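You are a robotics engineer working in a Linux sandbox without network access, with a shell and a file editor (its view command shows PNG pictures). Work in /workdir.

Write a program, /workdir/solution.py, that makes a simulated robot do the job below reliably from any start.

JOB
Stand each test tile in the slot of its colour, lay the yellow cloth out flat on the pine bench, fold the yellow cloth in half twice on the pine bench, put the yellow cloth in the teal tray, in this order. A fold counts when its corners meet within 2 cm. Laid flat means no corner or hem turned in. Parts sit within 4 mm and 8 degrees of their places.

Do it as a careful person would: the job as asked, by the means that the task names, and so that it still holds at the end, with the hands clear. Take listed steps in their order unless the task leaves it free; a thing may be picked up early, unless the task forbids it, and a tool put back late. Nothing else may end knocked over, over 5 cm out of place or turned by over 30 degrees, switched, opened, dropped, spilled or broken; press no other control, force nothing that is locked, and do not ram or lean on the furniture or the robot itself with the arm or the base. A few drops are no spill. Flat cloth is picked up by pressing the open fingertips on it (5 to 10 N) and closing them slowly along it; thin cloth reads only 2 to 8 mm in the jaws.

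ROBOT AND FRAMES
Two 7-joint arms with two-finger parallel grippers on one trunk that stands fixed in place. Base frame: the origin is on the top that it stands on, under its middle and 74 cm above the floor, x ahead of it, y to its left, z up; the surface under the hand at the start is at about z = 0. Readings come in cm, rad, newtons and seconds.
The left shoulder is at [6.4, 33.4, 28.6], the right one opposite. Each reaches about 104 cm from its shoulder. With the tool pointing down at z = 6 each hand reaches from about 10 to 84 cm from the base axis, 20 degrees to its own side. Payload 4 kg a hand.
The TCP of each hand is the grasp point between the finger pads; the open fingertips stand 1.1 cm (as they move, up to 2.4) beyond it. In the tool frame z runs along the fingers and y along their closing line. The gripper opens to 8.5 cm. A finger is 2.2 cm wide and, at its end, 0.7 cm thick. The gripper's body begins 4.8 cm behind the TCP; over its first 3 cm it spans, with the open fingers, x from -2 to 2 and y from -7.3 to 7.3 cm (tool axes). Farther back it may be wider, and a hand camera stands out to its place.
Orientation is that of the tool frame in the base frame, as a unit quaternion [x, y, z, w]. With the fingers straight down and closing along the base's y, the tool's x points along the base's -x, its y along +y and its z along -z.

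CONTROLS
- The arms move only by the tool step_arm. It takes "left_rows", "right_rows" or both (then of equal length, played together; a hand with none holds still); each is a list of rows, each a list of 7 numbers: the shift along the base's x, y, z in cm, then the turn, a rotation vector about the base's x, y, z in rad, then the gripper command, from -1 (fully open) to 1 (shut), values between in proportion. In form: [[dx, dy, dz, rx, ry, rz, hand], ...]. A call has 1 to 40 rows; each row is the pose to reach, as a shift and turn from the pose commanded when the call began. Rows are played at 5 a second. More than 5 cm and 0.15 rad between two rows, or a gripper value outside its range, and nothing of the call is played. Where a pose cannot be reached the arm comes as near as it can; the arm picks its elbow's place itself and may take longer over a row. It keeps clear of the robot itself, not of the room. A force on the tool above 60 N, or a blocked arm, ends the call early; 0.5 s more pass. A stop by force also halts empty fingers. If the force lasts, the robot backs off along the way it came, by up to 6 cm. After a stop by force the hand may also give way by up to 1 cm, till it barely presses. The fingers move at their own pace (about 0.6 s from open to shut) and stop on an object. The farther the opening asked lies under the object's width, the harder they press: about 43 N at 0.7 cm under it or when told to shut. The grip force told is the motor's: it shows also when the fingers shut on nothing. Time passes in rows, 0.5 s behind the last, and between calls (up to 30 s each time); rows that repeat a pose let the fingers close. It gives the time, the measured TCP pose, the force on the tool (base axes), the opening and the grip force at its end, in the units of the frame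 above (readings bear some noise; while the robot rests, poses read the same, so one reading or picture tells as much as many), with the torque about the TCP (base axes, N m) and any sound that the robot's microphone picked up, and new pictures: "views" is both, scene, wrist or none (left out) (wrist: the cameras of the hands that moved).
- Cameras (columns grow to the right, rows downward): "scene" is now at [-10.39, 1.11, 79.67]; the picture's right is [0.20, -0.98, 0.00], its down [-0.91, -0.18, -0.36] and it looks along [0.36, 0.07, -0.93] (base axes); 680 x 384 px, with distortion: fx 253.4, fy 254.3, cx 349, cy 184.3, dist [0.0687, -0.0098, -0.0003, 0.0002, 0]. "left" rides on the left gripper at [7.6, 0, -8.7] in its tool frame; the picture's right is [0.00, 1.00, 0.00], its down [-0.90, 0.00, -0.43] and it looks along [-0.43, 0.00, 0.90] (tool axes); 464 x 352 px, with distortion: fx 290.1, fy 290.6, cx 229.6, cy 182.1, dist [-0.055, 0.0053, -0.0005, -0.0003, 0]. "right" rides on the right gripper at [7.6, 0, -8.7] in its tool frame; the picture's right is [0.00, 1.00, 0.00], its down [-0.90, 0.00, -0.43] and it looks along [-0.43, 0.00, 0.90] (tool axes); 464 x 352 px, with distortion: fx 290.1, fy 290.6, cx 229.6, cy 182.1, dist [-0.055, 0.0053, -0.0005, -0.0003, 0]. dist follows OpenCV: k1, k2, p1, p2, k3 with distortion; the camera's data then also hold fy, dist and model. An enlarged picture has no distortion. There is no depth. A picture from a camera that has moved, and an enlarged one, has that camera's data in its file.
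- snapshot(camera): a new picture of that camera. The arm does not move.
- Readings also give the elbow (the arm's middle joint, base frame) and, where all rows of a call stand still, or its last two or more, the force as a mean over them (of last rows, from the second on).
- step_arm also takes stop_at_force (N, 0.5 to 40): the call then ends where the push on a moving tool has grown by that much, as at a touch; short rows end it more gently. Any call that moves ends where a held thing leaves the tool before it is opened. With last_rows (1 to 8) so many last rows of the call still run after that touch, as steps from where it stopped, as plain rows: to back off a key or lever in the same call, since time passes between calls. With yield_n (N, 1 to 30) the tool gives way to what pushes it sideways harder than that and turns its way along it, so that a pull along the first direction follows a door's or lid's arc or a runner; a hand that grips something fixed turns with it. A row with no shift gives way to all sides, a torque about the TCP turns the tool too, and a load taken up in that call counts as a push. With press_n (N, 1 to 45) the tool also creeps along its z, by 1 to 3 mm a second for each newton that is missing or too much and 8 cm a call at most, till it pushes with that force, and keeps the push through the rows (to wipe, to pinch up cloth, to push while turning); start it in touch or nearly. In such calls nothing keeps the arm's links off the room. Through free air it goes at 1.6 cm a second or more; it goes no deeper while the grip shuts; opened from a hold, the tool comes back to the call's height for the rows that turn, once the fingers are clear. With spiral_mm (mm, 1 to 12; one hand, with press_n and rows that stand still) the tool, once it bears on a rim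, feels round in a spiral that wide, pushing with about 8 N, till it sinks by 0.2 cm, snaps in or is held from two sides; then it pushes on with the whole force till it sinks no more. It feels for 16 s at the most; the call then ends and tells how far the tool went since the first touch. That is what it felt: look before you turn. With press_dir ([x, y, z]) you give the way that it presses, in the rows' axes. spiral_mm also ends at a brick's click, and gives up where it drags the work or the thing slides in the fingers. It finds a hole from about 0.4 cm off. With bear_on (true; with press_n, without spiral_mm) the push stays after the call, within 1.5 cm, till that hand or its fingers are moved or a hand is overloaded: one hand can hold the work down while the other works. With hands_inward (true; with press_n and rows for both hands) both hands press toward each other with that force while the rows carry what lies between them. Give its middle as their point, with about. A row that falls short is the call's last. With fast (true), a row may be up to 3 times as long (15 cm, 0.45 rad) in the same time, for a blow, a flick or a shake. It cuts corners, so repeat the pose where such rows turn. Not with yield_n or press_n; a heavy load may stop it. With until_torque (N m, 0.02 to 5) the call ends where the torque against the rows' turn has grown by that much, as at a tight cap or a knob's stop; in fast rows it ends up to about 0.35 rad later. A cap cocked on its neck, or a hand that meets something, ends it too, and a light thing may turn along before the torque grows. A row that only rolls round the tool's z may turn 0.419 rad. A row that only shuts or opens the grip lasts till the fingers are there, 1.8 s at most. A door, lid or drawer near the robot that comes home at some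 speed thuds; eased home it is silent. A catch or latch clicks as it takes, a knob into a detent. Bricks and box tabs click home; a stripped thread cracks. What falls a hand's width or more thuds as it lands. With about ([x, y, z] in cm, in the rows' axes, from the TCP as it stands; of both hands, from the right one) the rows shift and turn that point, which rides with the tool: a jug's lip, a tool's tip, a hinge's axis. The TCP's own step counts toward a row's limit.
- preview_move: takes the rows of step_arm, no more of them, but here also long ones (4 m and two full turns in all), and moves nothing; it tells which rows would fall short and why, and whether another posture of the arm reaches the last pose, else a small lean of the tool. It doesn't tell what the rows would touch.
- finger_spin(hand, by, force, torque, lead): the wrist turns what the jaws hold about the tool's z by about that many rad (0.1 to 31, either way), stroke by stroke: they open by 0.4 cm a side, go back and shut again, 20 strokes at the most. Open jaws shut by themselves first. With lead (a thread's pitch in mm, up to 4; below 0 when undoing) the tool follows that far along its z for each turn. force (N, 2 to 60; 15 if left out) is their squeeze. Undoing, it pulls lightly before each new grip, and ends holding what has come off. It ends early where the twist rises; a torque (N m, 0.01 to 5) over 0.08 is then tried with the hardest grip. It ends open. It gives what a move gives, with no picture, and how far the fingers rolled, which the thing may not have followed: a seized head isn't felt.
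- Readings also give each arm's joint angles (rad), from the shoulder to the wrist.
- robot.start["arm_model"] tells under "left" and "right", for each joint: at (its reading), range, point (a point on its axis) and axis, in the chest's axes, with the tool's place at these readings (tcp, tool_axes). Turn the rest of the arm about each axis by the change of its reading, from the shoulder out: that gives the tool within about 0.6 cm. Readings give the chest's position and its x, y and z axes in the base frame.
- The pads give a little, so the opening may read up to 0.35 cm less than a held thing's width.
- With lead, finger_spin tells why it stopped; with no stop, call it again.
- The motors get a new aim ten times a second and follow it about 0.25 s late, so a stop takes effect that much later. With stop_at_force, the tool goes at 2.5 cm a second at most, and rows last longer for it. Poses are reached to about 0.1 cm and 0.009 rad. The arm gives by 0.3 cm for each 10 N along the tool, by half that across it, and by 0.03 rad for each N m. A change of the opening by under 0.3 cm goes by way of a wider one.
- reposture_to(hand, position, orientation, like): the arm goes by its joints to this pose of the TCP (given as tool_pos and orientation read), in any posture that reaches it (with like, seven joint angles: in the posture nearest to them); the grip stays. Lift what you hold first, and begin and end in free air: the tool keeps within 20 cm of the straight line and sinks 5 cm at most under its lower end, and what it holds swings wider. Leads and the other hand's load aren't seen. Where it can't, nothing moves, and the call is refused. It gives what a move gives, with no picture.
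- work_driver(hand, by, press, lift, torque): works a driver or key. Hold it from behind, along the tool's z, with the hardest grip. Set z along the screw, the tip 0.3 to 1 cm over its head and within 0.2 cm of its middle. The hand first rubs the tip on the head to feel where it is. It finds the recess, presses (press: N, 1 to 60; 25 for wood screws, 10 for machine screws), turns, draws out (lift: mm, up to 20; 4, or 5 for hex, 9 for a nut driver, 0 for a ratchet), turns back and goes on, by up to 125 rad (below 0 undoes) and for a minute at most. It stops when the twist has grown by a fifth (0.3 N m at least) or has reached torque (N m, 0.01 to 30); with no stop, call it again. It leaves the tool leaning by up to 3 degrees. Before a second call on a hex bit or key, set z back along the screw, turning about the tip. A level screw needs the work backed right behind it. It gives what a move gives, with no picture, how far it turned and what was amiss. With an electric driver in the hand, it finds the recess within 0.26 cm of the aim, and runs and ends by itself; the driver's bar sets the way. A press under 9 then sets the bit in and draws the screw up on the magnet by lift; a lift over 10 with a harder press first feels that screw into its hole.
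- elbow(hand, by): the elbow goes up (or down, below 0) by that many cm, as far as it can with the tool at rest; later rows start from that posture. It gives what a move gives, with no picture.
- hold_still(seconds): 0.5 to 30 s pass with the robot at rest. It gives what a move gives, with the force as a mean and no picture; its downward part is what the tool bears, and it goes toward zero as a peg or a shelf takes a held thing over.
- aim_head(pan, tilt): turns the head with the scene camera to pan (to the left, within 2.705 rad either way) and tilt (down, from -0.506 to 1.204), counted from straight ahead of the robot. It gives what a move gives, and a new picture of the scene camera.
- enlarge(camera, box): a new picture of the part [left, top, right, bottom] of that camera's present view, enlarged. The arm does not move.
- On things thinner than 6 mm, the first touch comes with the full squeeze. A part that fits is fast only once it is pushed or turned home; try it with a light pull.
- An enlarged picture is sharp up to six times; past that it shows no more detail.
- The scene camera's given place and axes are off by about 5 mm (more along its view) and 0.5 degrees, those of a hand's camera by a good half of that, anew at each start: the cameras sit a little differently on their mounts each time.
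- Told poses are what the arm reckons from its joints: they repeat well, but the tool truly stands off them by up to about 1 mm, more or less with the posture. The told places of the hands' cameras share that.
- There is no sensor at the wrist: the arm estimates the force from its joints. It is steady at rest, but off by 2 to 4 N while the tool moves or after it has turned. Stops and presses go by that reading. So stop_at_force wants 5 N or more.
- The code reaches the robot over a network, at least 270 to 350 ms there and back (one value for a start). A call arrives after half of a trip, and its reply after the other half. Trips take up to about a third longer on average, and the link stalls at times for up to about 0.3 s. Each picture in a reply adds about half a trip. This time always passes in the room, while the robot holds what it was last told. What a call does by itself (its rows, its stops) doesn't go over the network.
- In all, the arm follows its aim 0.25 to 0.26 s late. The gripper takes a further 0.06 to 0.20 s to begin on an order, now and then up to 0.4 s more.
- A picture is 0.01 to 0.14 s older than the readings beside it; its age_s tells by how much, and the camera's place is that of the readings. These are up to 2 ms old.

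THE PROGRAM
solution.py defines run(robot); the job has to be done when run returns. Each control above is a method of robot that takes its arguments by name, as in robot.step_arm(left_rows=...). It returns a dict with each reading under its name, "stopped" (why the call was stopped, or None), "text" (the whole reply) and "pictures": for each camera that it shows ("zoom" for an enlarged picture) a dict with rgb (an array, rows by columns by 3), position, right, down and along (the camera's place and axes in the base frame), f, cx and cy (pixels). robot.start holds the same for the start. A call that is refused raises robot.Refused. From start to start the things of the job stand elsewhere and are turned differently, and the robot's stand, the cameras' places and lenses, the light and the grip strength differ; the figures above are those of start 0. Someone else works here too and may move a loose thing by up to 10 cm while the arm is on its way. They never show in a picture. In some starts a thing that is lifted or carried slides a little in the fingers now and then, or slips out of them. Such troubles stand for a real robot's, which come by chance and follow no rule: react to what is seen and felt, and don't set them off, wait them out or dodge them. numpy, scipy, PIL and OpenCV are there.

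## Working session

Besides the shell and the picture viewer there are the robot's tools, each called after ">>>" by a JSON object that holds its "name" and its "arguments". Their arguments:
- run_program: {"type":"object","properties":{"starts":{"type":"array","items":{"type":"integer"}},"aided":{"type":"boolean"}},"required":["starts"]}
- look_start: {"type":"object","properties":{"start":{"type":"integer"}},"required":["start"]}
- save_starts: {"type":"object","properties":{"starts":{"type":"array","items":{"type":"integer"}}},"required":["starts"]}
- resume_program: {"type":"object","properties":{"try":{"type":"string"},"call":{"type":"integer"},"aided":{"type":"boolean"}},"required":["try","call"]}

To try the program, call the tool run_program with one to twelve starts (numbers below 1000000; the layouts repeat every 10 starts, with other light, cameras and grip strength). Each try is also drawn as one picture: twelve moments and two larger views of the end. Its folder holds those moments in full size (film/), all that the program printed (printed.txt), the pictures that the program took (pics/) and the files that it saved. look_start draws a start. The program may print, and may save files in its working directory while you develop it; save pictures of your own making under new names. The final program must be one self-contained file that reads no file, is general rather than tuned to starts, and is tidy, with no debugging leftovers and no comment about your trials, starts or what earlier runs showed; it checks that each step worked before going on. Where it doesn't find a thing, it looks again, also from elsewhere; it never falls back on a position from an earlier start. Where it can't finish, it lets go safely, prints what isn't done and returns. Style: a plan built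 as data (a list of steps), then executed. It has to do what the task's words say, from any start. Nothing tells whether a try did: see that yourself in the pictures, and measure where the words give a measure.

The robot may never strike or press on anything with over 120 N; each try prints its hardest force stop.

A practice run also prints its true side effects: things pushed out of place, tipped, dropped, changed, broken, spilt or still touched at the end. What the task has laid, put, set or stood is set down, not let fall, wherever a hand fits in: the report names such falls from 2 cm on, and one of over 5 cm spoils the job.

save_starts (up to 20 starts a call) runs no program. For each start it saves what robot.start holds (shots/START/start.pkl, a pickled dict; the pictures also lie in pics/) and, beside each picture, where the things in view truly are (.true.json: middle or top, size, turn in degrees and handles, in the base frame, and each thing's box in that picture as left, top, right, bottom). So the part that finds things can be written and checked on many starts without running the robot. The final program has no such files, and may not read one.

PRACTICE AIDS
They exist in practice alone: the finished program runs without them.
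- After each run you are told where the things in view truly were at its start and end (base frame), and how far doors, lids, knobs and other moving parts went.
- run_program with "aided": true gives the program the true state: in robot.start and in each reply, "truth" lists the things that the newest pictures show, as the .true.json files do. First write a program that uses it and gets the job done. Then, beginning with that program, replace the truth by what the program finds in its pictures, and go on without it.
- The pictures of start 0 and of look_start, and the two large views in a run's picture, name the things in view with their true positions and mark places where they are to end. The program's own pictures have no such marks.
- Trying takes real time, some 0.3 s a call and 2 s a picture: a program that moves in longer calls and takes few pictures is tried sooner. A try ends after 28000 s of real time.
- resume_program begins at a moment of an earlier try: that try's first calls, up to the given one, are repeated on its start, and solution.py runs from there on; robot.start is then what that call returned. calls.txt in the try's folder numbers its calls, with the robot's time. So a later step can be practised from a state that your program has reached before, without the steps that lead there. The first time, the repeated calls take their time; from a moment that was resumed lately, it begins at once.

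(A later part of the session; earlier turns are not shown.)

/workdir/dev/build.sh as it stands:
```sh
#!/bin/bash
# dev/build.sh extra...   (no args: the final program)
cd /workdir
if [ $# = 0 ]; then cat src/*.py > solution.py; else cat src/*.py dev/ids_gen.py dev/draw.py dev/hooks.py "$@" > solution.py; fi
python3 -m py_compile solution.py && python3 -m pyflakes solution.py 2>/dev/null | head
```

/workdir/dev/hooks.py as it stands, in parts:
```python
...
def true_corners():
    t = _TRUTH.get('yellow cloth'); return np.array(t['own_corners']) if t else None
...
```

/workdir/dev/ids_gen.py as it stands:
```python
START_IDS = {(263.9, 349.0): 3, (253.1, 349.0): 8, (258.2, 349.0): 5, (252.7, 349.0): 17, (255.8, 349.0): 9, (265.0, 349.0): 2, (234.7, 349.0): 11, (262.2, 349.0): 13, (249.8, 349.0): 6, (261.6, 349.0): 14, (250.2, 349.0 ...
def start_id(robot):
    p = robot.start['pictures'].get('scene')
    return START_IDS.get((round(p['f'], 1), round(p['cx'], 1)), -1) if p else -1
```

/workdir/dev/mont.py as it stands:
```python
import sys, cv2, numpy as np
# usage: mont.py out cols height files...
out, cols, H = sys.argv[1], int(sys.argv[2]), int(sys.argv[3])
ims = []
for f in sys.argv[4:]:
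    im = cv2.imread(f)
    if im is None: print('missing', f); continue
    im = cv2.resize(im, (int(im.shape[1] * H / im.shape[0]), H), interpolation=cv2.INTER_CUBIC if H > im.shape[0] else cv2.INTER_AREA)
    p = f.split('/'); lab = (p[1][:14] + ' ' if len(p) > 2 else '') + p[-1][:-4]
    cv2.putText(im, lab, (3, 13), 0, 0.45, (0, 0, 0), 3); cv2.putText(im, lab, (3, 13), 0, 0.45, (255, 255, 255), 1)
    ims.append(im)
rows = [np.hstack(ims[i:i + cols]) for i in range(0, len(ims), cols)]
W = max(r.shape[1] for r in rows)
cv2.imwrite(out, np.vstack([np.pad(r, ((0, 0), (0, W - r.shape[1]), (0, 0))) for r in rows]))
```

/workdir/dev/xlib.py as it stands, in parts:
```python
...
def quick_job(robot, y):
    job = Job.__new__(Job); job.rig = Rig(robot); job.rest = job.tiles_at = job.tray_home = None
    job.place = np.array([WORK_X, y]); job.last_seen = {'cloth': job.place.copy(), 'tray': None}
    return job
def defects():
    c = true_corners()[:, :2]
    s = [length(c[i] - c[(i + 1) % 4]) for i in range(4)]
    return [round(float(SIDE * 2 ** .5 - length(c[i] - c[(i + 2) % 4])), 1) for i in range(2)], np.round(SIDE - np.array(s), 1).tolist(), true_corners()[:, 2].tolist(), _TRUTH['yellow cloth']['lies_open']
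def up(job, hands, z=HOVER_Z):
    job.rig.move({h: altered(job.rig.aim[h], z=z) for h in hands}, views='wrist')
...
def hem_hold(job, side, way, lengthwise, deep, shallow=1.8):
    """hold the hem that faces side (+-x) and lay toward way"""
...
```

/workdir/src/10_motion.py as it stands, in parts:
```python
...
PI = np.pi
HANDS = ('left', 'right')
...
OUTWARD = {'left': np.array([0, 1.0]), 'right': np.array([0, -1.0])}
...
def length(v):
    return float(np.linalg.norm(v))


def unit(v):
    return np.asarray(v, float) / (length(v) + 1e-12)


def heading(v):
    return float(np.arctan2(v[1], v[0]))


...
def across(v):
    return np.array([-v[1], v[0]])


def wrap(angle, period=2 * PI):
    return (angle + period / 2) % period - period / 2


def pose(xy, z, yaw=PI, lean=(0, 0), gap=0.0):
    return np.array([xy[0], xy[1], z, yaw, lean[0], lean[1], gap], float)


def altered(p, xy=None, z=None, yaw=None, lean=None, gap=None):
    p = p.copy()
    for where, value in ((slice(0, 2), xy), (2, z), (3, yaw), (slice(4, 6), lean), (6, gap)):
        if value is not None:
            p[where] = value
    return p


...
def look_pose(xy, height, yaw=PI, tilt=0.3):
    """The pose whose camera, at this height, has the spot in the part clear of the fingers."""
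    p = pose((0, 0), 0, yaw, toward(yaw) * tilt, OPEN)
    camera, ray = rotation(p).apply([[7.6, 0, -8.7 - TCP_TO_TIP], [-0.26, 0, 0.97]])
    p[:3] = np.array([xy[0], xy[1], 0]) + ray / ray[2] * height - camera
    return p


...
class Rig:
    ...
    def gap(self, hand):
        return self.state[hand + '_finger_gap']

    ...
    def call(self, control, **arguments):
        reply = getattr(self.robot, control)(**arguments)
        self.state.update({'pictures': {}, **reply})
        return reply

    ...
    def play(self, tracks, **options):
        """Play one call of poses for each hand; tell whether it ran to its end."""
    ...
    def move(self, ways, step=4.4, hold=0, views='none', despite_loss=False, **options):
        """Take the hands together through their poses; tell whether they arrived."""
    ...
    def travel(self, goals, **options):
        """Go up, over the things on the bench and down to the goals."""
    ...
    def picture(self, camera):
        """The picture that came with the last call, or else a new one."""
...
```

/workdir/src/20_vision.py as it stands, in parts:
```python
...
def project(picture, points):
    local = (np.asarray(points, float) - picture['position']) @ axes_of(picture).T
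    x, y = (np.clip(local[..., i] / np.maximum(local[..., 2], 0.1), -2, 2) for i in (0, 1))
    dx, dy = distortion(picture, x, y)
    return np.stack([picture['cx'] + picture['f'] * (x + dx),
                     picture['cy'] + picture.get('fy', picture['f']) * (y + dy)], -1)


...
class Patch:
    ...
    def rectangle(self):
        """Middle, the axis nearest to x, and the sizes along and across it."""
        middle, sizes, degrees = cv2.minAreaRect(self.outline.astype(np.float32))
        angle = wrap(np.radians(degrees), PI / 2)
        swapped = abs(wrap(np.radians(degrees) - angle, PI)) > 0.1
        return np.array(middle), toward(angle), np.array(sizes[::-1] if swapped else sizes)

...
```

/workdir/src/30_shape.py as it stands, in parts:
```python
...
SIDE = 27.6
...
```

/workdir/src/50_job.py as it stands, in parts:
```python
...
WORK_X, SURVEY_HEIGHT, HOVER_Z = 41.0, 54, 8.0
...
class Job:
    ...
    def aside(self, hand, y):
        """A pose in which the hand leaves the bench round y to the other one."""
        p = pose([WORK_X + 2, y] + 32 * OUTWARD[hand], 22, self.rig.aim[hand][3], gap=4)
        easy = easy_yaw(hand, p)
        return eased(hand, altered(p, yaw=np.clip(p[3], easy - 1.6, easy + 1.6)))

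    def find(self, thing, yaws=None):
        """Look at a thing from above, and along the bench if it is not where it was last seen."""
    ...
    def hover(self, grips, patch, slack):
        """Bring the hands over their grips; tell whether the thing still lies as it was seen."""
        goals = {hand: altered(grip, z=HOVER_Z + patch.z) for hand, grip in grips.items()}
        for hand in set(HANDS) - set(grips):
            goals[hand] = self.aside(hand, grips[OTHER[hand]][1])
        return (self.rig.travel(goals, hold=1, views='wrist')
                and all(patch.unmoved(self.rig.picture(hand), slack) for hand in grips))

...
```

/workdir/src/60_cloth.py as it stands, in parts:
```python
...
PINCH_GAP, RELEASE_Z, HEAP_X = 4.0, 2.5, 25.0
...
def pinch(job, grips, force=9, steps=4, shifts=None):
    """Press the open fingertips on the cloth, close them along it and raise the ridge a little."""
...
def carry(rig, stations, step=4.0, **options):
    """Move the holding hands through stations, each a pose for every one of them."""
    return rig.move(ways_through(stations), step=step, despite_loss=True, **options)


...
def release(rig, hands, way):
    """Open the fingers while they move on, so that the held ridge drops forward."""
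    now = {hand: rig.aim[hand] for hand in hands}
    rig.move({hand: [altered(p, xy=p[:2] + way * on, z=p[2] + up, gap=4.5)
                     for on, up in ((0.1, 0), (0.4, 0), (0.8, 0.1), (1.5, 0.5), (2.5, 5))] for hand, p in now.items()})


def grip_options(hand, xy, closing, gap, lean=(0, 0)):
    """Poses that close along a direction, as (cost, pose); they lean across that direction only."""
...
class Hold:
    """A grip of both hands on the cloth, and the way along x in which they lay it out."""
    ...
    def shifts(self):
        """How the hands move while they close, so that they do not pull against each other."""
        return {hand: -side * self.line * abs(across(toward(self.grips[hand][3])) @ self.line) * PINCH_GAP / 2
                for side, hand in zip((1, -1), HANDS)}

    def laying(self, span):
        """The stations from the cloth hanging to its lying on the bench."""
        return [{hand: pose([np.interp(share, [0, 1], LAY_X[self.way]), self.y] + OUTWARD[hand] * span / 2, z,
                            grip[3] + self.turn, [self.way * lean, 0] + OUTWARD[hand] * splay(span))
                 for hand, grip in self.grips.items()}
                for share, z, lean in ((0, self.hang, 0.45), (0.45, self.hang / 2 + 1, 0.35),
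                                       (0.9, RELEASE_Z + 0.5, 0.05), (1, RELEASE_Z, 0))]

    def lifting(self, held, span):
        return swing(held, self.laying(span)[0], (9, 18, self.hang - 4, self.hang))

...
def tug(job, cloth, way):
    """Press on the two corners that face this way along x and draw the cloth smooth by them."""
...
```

View /workdir/tmp/m.png

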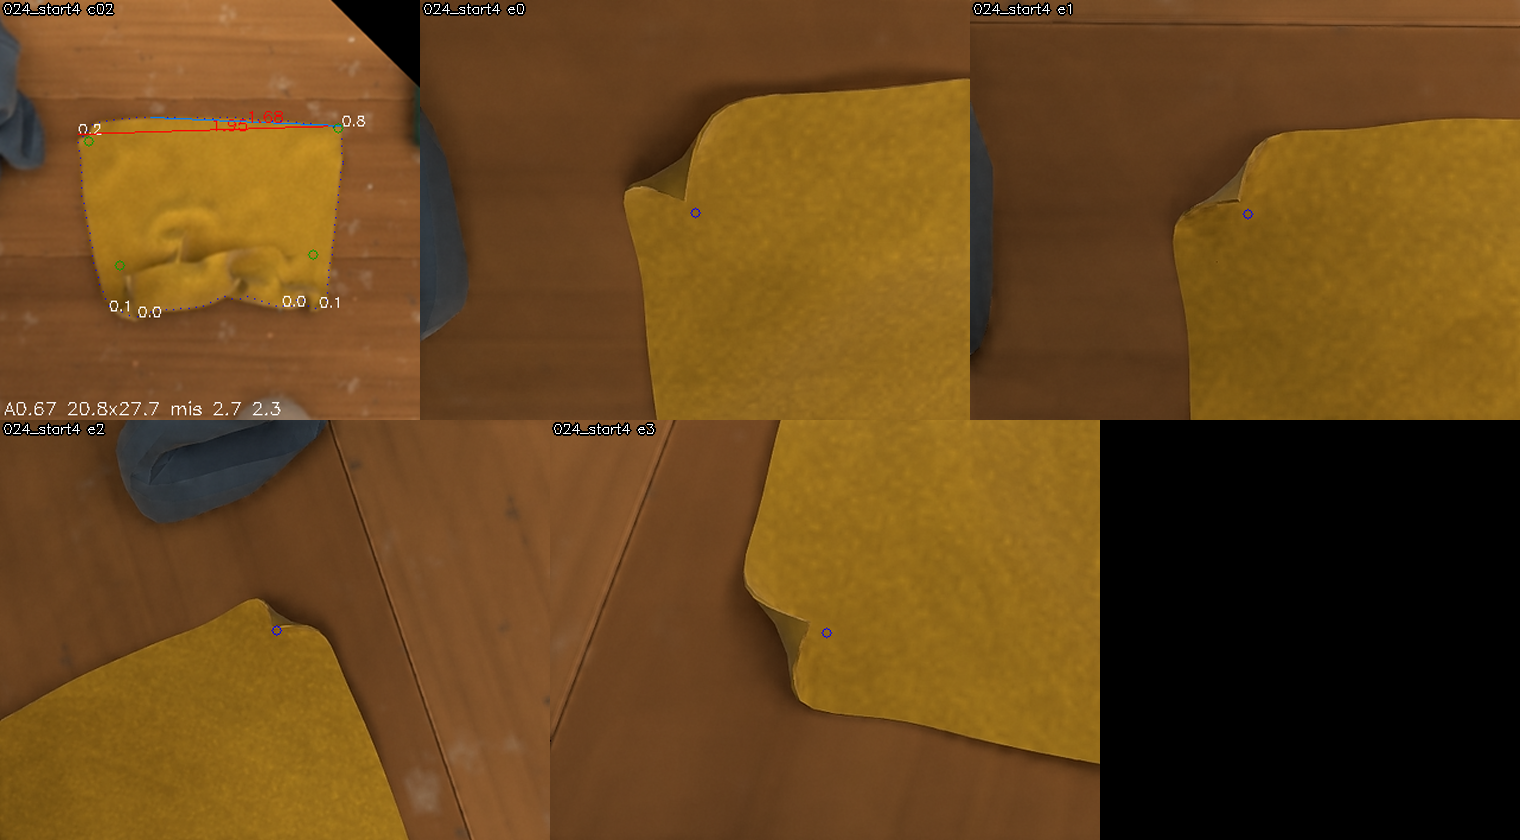

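```bash
cd /workdir
cut -c1-330 runs/024_start4/log.txt | sed -n 3,14p; cut -c1-330 runs/023_start4/log.txt | sed -n 7,12p
```

```text
== cloth 1 t 178.3 [ 34.7 -25.5] [27.8 28. ] misfit [1.7 1.3] open 0.98 sides [27.0, 27.1, 25.4, 25.0] diag 37.7 36.2 z [0.1, 0.1, 0.2, 0.1]
#2 181.9 hem_hold/hover l[46.35, -15.66, 8.2, 3.19, 0.0, 0.0] g4.00 F1 r[47.17, -34.47, 8.22, 3.19, 0.01, 0.0] g3.96 F-1  
#3 184.0 hem_hold/pinch l[46.46, -15.65, 0.35, 3.18, 0.0, -0.0] g4.00 F1 r[47.11, -34.42, 0.29, 3.18, 0.0, 0.0] g3.96 F0 [[47.0, -11.8, 0.1], [48.5, -38.8, 0.1], [21.4, -39.5, 0.2], [22.1, -14.1, 0.1]] 
#4 186.9 hem_hold/pinch l[46.58, -17.69, 0.17, 3.18, -0.01, 0.0] g0.28 F10 r[47.28, -32.57, 0.15, 3.18, -0.01, -0.0] g0.20 F8 [[47.5, -15.7, 0.0], [48.5, -35.6, 0.5], [23.8, -40.1, 0.2], [24.5, -14.3, 0.1]] 
#5 188.7 hem_hold/pinch l[46.36, -17.69, 1.76, 3.18, -0.0, 0.0] g0.20 F0 r[47.11, -32.41, 1.93, 3.19, -0.0, -0.0] g0.20 F-0 [[47.7, -16.3, 0.1], [48.7, -34.6, 0.1], [24.0, -40.0, 0.2], [24.6, -14.3, 0.1]] 
#6 192.3 lay_by_hold/carry l[55.11, -18.61, 32.11, 3.15, -0.48, 0.04] g0.20 F1 r[54.92, -33.35, 32.06, 3.15, -0.45, -0.01] g0.20 F-1 [[57.3, -17.5, 31.0], [57.0, -35.7, 30.9], [53.8, -38.3, 9.8], [54.1, -15.3, 11.2]] 
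#7 197.3 lay_by_hold/carry l[22.97, -18.58, 2.51, 3.14, -0.0, 0.0] g0.20 F1 r[23.0, -33.43, 2.45, 3.14, 0.3, 0.01] g0.20 F0 [[24.4, -18.3, 0.2], [24.1, -35.3, 0.1], [38.9, -40.0, 0.1], [37.6, -13.8, 1.3]] 
#8 199.3 lay_by_hold/release l[20.5, -18.53, 7.49, 3.14, -0.0, 0.0] g4.52 F0 r[20.53, -33.39, 7.47, 3.14, 0.29, 0.0] g4.48 F0 [[24.5, -17.1, 0.7], [25.7, -37.3, 0.2], [38.9, -40.0, 0.1], [37.6, -13.8, 1.3]] 
      moved folded blue shorts [34.7, 44.8, 0.8] -> [33.9, 44.5, 2.4] 91.0 0
      moved folded blue shorts [33.9, 44.5, 2.4] -> [34.7, 44.8, 0.8] 89.0 0
#9 203.9 find/look l[42.94, 6.09, 21.99, 3.14, -0.0, -0.01] g4.00 F0 r[30.37, -21.47, 41.18, 2.36, -0.21, 0.21] g8.48 F0 [[24.5, -17.1, 0.7], [25.7, -37.3, 0.2], [38.9, -40.0, 0.1], [37.6, -13.8, 1.3]] 
== cloth 2 t 203.9 [ 30.  -26.9] [20.8 27.7] misfit [2.7 2.3] open 0.67 sides [20.2, 13.5, 26.3, 13.5] diag 27.1 26.4 z [0.7, 0.2, 0.1, 1.3]
#5 195.2 hem_hold/pinch l[43.46, -13.11, 1.78, 1.6, 0.0, 0.0] g0.24 F2 r[44.36, -37.31, 1.85, 4.75, 0.0, 0.0] g0.20 F0 [[44.7, -12.0, 0.2], [47.1, -38.0, 0.6], [24.5, -41.0, 0.3], [23.6, -15.5, 0.1]] 
#6 198.0 lay_by_hold/carry l[55.05, -13.89, 27.69, 1.57, -0.44, -0.0] g0.24 F0 r[55.03, -38.12, 27.64, 4.71, -0.45, 0.0] g0.20 F-1 [[56.7, -12.9, 26.4], [57.9, -39.1, 26.9], [56.8, -40.1, 5.6], [55.9, -14.6, 6.5]] 
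#7 202.7 lay_by_hold/carry l[23.0, -13.89, 2.43, 1.57, -0.01, 0.0] g0.24 F1 r[23.05, -38.14, 2.54, 4.72, 0.29, -0.09] g0.20 F1 [[23.9, -13.0, 0.5], [25.8, -38.6, 1.1], [42.7, -40.9, 0.2], [42.1, -14.9, 1.3]] 
#8 204.7 lay_by_hold/release l[20.5, -13.8, 7.52, 1.57, -0.01, 0.0] g4.52 F1 r[20.54, -38.16, 7.52, 4.72, 0.28, -0.08] g4.48 F1 [[23.2, -13.3, 0.3], [25.1, -39.3, 0.5], [42.7, -40.8, 0.1], [42.1, -14.9, 1.3]] 
      moved folded blue shorts [34.7, 44.8, 0.8] -> [33.9, 44.5, 2.4] 91.0 0
      moved folded blue shorts [33.9, 44.5, 2.4] -> [34.7, 44.8, 0.8] 89.0 0
```

```bash
cd /workdir
cat > tmp/p.py <<'E'
import sys,json,glob,cv2,numpy as np
S={}; exec(''.join(open(f).read() for f in sorted(glob.glob('src/*.py'))),S)
fs=sorted(glob.glob('runs/021_start4/pics/*_left.png'))[-2:]
out=[]
for f,c in zip(fs,([16.5,-9,4.2],[14.6,-7.2,0.1])):
    j=json.load(open(f[:-4]+'.json')); j['position']=np.array(j['position']); im=cv2.imread(f); u,v=S['project'](j,c)
    im=cv2.resize(im,None,fx=4,fy=4,interpolation=cv2.INTER_CUBIC); cv2.circle(im,(int(u*4),int(v*4)),5,(255,0,0),1); out.append(im[400:1000,550:1350])
cv2.imwrite('tmp/m.png',np.hstack(out))
E
python3 tmp/p.py
```

```text
(no output)
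```

View /workdir/tmp/m.png

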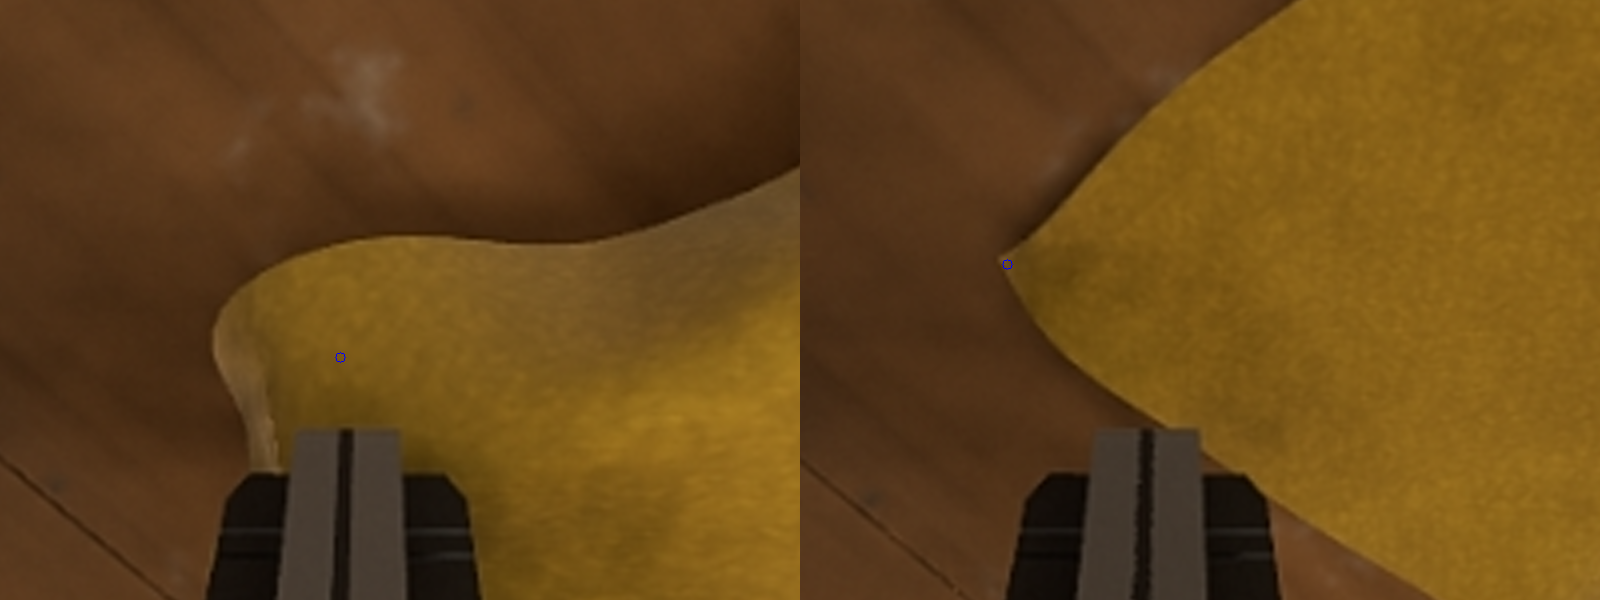

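```bash
cd /workdir && cat > dev/x2.py <<'E'
def run(robot):
    job = quick_job(robot, -26); rig = job.rig
    hem_hold(job, 1, -1, False, 3.2); job.find('cloth'); rig.travel({'right': job.aside('right', -20)})
    print(defects())
    def shot(name):
        c = true_corners()[3]; p = look_pose(c[:2], 17, PI, 0.2); rig.travel({'left': p}, hold=2, views='wrist'); pic = rig.picture('left'); c = true_corners()[3]; u, v = project(pic, c)
        z = robot.enlarge(camera='left', box=[int(max(u - 80, 0)), int(max(v - 70, 0)), int(min(u + 80, 463)), int(min(v + 70, 351))])['pictures']['zoom']
        im = np.ascontiguousarray(z['rgb'][..., ::-1]); z = dict(z, position=np.array(z['position'])); cv2.circle(im, tuple(int(x) for x in project(z, c)), 4, (255, 0, 0), 1)
        cv2.imwrite('e%02d.png' % rig.n, im); print(name, c, defects())
    shot('before')
    c = true_corners(); u = unit(c[2, :2] - c[3, :2]); v = across(u) * np.sign(across(u) @ (c[0, :2] - c[3, :2])); d = unit(u + v); tip = c[3, :2]
    yaw = PI + wrap(heading(across(d)) - PI, PI)
    for wait in (1, 15):
        rig.travel({'left': pose(tip + 2.5 * d, 4, yaw)})
        rig.move({'left': pose(tip + 2.5 * d, 0.45, yaw)}, step=1.5)
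        rig.move({'left': pose(tip - 1.9 * d, 0.45, yaw)}, step=0.7, views='wrist'); print('glide', true_corners()[3])
        rig.play({'left': [rig.aim['left']] * 5}, press_n=12, press_dir=[0, 0, -1], bear_on=True, views='wrist'); print('pressed', true_corners()[3])
        rig.call('hold_still', seconds=wait)
        up(job, ['left'], 5); shot('after %d' % wait)
    rig.call('hold_still', seconds=10); rig.call('snapshot', camera='left'); print('later', true_corners()[3])
E
dev/build.sh dev/xlib.py dev/x2.py
```

```text
(no output)
```

>>> {"name": "resume_program", "arguments": {"try": "019_start4", "call": 52, "aided": true}}

```text
start 4: the program ran to its end; ended at 276 s after 30 calls; force stops 0; side effects: none; picture: runs/025_start4/film.png
truly, at the start (base frame, cm): curing rest middle [37.9, -75.8, 2.3], turned 92.0 degrees; green test tile middle [35.6, -88.8, 3.9], turned 92.0 degrees; red test tile middle [46.8, -88.4, 3.9], turned 92.0 degrees; cream test tile middle [30.0, -89.1, 3.9], turned 92.0 degrees; blue test tile middle [41.2, -88.6, 3.9], turned 92.0 degrees; yellow cloth middle [23.9, -29.1, 1.7], its own corners [[25.1, -27.3, 1.4], [36.3, -29.6, 1.0], [19.9, -35.1, 0.1], [12.4, -24.5, 0.1]], 28% lying open; pine bench top [17.0, -39.2, 0.0], turned -90.0 degrees; linen tray top [45.7, -33.0, 0.4], turned 88.0 degrees; curing leaflet middle [5.8, -74.9, 13.3], turned 104.0 degrees; blue work shorts middle [40.1, 1.9, 3.4], its own corners (two of the hem, then the upper outer ends) [[44.7, 0.9, 0.1], [43.8, 13.8, 0.1], [33.4, 13.7, 0.6], [30.8, -1.1, 0.2]], the middle of its top edge [38.1, 9.5, 0.1], 18% lying open; curing board middle [38.1, -81.7, 0.5], turned 92.0 degrees
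truly, at the end (base frame, cm): curing rest middle [37.9, -75.8, 2.3], turned 92.0 degrees; green test tile middle [35.6, -88.8, 3.9], turned 92.0 degrees; cream test tile middle [30.0, -89.1, 3.9], turned 92.0 degrees; blue test tile middle [41.2, -88.6, 3.9], turned 92.0 degrees; yellow cloth middle [30.9, -27.1, 0.2], its own corners [[24.5, -13.0, 1.0], [25.1, -39.4, 0.2], [42.8, -41.0, 0.1], [43.6, -14.3, 1.5]], 81% lying open; pine bench top [17.0, -39.2, 0.0], turned -90.0 degrees; linen tray top [45.7, -57.0, 0.4], turned 89.0 degrees; blue work shorts middle [40.1, 1.9, 3.4], its own corners (two of the hem, then the upper outer ends) [[44.7, 0.9, 0.1], [43.8, 13.8, 0.1], [33.4, 13.7, 0.6], [30.8, -1.1, 0.2]], the middle of its top edge [38.1, 9.5, 0.1], 18% lying open; teal tray middle [45.7, -57.0, 1.3], turned 89.0 degrees; curing board middle [38.1, -81.7, 0.5], turned 92.0 degrees
([5.6, 9.1], [1.3, 9.8, 1.7, 9.4], [0.9, 0.2, 0.2, 1.3], 0.81)
before [ 42.5 -15.1   1.3] ([5.6, 9.1], [1.3, 9.8, 1.7, 9.4], [0.9, 0.2, 0.2, 1.3], 0.81)
glide [ 44.2 -13.8   0.4]
pressed [ 44.4 -13.9   0. ]
after 1 [ 43.5 -14.2   1.5] ([5.5, 7.8], [1.2, 9.8, 0.8, 8.5], [1.0, 0.2, 0.1, 1.5], 0.81)
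glide [ 44.3 -13.8   0.3]
pressed [ 44.4 -13.9   0. ]
after 15 [ 43.6 -14.3   1.5] ([5.6, 7.9], [1.2, 9.8, 0.9, 8.5], [1.0, 0.2, 0.1, 1.5], 0.81)
later [ 43.6 -14.3   1.5]
```

```bash
cd /workdir; d=$(ls -d runs/*_start4 | tail -1); python3 dev/mont.py tmp/m.png 4 380 $d/c02.png $d/e*.png
```

```text
(no output)
```

View /workdir/tmp/m.png

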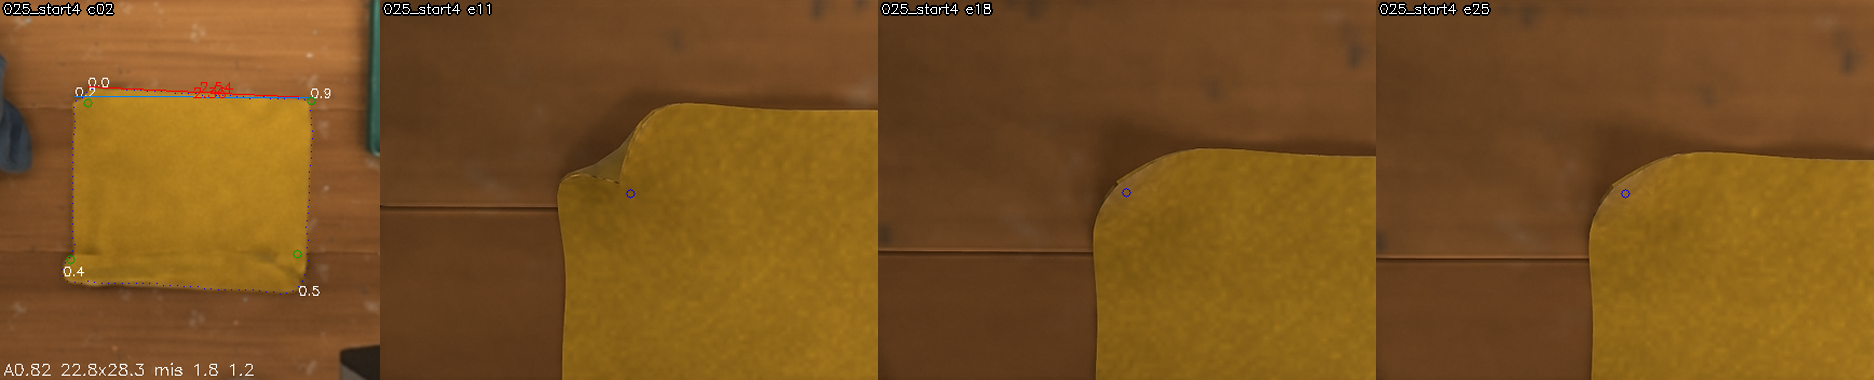

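```bash
cd /workdir
cat >> dev/xlib.py <<'E'
def set_down(rig, way, gap, inward, widen, drag=3.0):
    """press the held ridges on the bench and part the fingertips along the cloth"""
    rig.move({h: altered(rig.aim[h], xy=rig.aim[h][:2] + way * 2.0 - OUTWARD[h] * inward, z=0.7 + length(rig.aim[h][4:6])) for h in HANDS}, step=1.0, despite_loss=True)
    now = {h: rig.aim[h] for h in HANDS}
    steps = [(0, 0)] * 4 + [(s, 0) for s in np.linspace(0, 1, 7)[1:]] + [(1, s) for s in np.linspace(0, 1, 5)]
    rig.play({h: [altered(p, xy=p[:2] + OUTWARD[h] * (inward + widen) * s + way * drag * t, gap=gap * s) for s, t in steps] for h, p in now.items()}, press_n=8, press_dir=[0, 0, -1])
    rig.move({h: altered(rig.aim[h], z=HOVER_Z) for h in HANDS})
def hem_hold2(job, side, kind, a, b, gap, ironed, inward=1.5):
    """a: inside the held hem, b: inside the side hem"""
    rig = job.rig; cloth = job.find('cloth'); middle, axis, sizes = cloth.rectangle(); grips = {}
    for s, hand in zip((1, -1), HANDS):
        xy = middle + side * axis * (sizes[0] / 2 - a) + s * across(axis) * (sizes[1] / 2 - b)
        closing = across(axis) if kind == 'L' else across(unit(side * axis + s * across(axis)))
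        grips[hand] = min(grip_options(hand, xy, closing, gap), key=lambda o: o[0] + 0.2 * abs(o[1][3] - PI + s * 0.3))[1]
    hold = Hold(job, cloth, grips, True); hold.way = side; hold.hang = SIDE
    job.hover(grips, cloth, 1.2); shifts = hold.shifts(); shifts = {h: v * gap / PINCH_GAP for h, v in shifts.items()}
    if not pinch(job, grips, shifts=shifts): print('no pinch'); return
    held = {hand: rig.aim[hand] for hand in HANDS}; span = length(held['left'][:2] - held['right'][:2])
    carry(rig, hold.lifting(held, span)); st = hold.laying(span)
    if ironed: st = st[:-1]
    carry(rig, st, step=2.6); gaps = [rig.gap(h) for h in HANDS]
    if ironed: set_down(rig, np.array([side, 0]), gap, inward, length(shifts['left']), 1.5)
    else: release(rig, HANDS, np.array([side, 0]))
    job.last_seen['cloth'] = job.place + [4 * side - 3, 0]
    cloth = job.find('cloth'); print(kind, a, b, gap, ironed, gaps, defects())
    tug(job, cloth, -side); cloth = job.find('cloth'); print('   tug', defects())
    return cloth
E
cat > dev/x2.py <<'E'
def run(robot):
    job = quick_job(robot, -12); rig = job.rig
    hem_hold2(job, 1, 'L', 1.8, 4.6, 5.0, True)
    hem_hold2(job, -1, 'D', 3.0, 3.0, 4.0, True, 0.0)
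E
dev/build.sh dev/xlib.py dev/x2.py
```

```text
(no output)
```

>>> {"name": "resume_program", "arguments": {"try": "019_start0", "call": 52, "aided": true}}

```text
start 0: the program ran to its end; ended at 228 s after 22 calls; force stops 0; side effects: none; picture: runs/026_start0/film.png
truly, at the start (base frame, cm): curing rest middle [38.8, -63.7, 2.3], turned 99.0 degrees; green test tile middle [38.0, -77.0, 3.9], turned 99.0 degrees; red test tile middle [49.1, -75.3, 3.9], turned 99.0 degrees; cream test tile middle [32.5, -77.9, 3.9], turned 99.0 degrees; blue test tile middle [43.6, -76.2, 3.9], turned 99.0 degrees; yellow cloth middle [23.9, -14.1, 1.7], its own corners [[25.1, -12.3, 1.4], [36.3, -14.5, 0.9], [19.9, -20.1, 0.1], [12.4, -9.5, 0.1]], 28% lying open; pine bench top [17.0, -24.2, 0.0], turned -90.0 degrees; linen tray top [46.9, -17.4, 0.4], turned 89.0 degrees; curing leaflet middle [3.8, -61.2, 13.3], turned 95.0 degrees; teal tray middle [46.9, -17.4, 1.3], turned 89.0 degrees; curing board middle [39.7, -69.7, 0.5], turned 99.0 degrees; blue work shorts middle [40.1, 16.9, 3.4], its own corners (two of the hem, then the upper outer ends) [[44.7, 15.9, 0.1], [43.8, 28.8, 0.1], [33.4, 28.7, 0.6], [30.8, 13.9, 0.2]], the middle of its top edge [38.1, 24.5, 0.1], 18% lying open
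truly, at the end (base frame, cm): curing rest middle [38.8, -63.7, 2.3], turned 99.0 degrees; yellow cloth middle [34.1, -13.6, 0.3], its own corners [[47.0, 0.2, 0.1], [43.6, -20.0, 0.1], [21.5, -27.3, 1.0], [20.4, -0.9, 0.1]], 87% lying open; pine bench top [17.0, -24.2, 0.0], turned -90.0 degrees; linen tray top [46.8, -43.4, 0.4], turned 89.0 degrees; blue work shorts middle [40.1, 16.9, 3.4], its own corners (two of the hem, then the upper outer ends) [[44.7, 15.9, 0.1], [43.8, 28.8, 0.1], [33.4, 28.7, 0.6], [30.8, 13.9, 0.2]], the middle of its top edge [38.1, 24.5, 0.1], 18% lying open; teal tray middle [46.8, -43.4, 1.3], turned 89.0 degrees; curing leaflet middle [3.8, -61.2, 13.3], turned 95.0 degrees
L 1.8 4.6 5.0 True [0.24, 0.19] ([2.3, 8.8], [9.1, 3.8, -0.0, 1.2], [0.1, 0.1, 0.7, 0.1], 0.88)
   tug ([0.9, 8.0], [7.6, 3.6, -0.1, -0.0], [0.3, 0.1, 0.4, 0.1], 0.92)
no pinch
```

```bash
cd /workdir; d=$(ls -d runs/*_start0 | tail -1); python3 dev/mont.py tmp/m.png 5 352 $d/c0[12356].png; grep -E "set_down|STOP" $d/log.txt | cut -c1-220
```

```text
#8 189.3 hem_hold2/set_down l[49.44, -5.98, 0.71, 3.14, 0.05, 0.01] g0.24 F4 r[49.41, -18.0, 0.69, 3.13, 0.05, -0.02] g0.19 F2  
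#9 193.2 hem_hold2/set_down l[50.75, -2.79, -0.24, 3.14, 0.05, 0.01] g5.09 F7 r[50.72, -21.41, -0.14, 3.14, 0.05, -0.01] g5.09 F8  
#10 194.4 hem_hold2/set_down l[50.74, -2.55, 7.74, 3.14, 0.05, 0.0] g5.04 F2 r[50.77, -21.5, 7.87, 3.14, 0.05, -0.0] g4.99 F-2  
```

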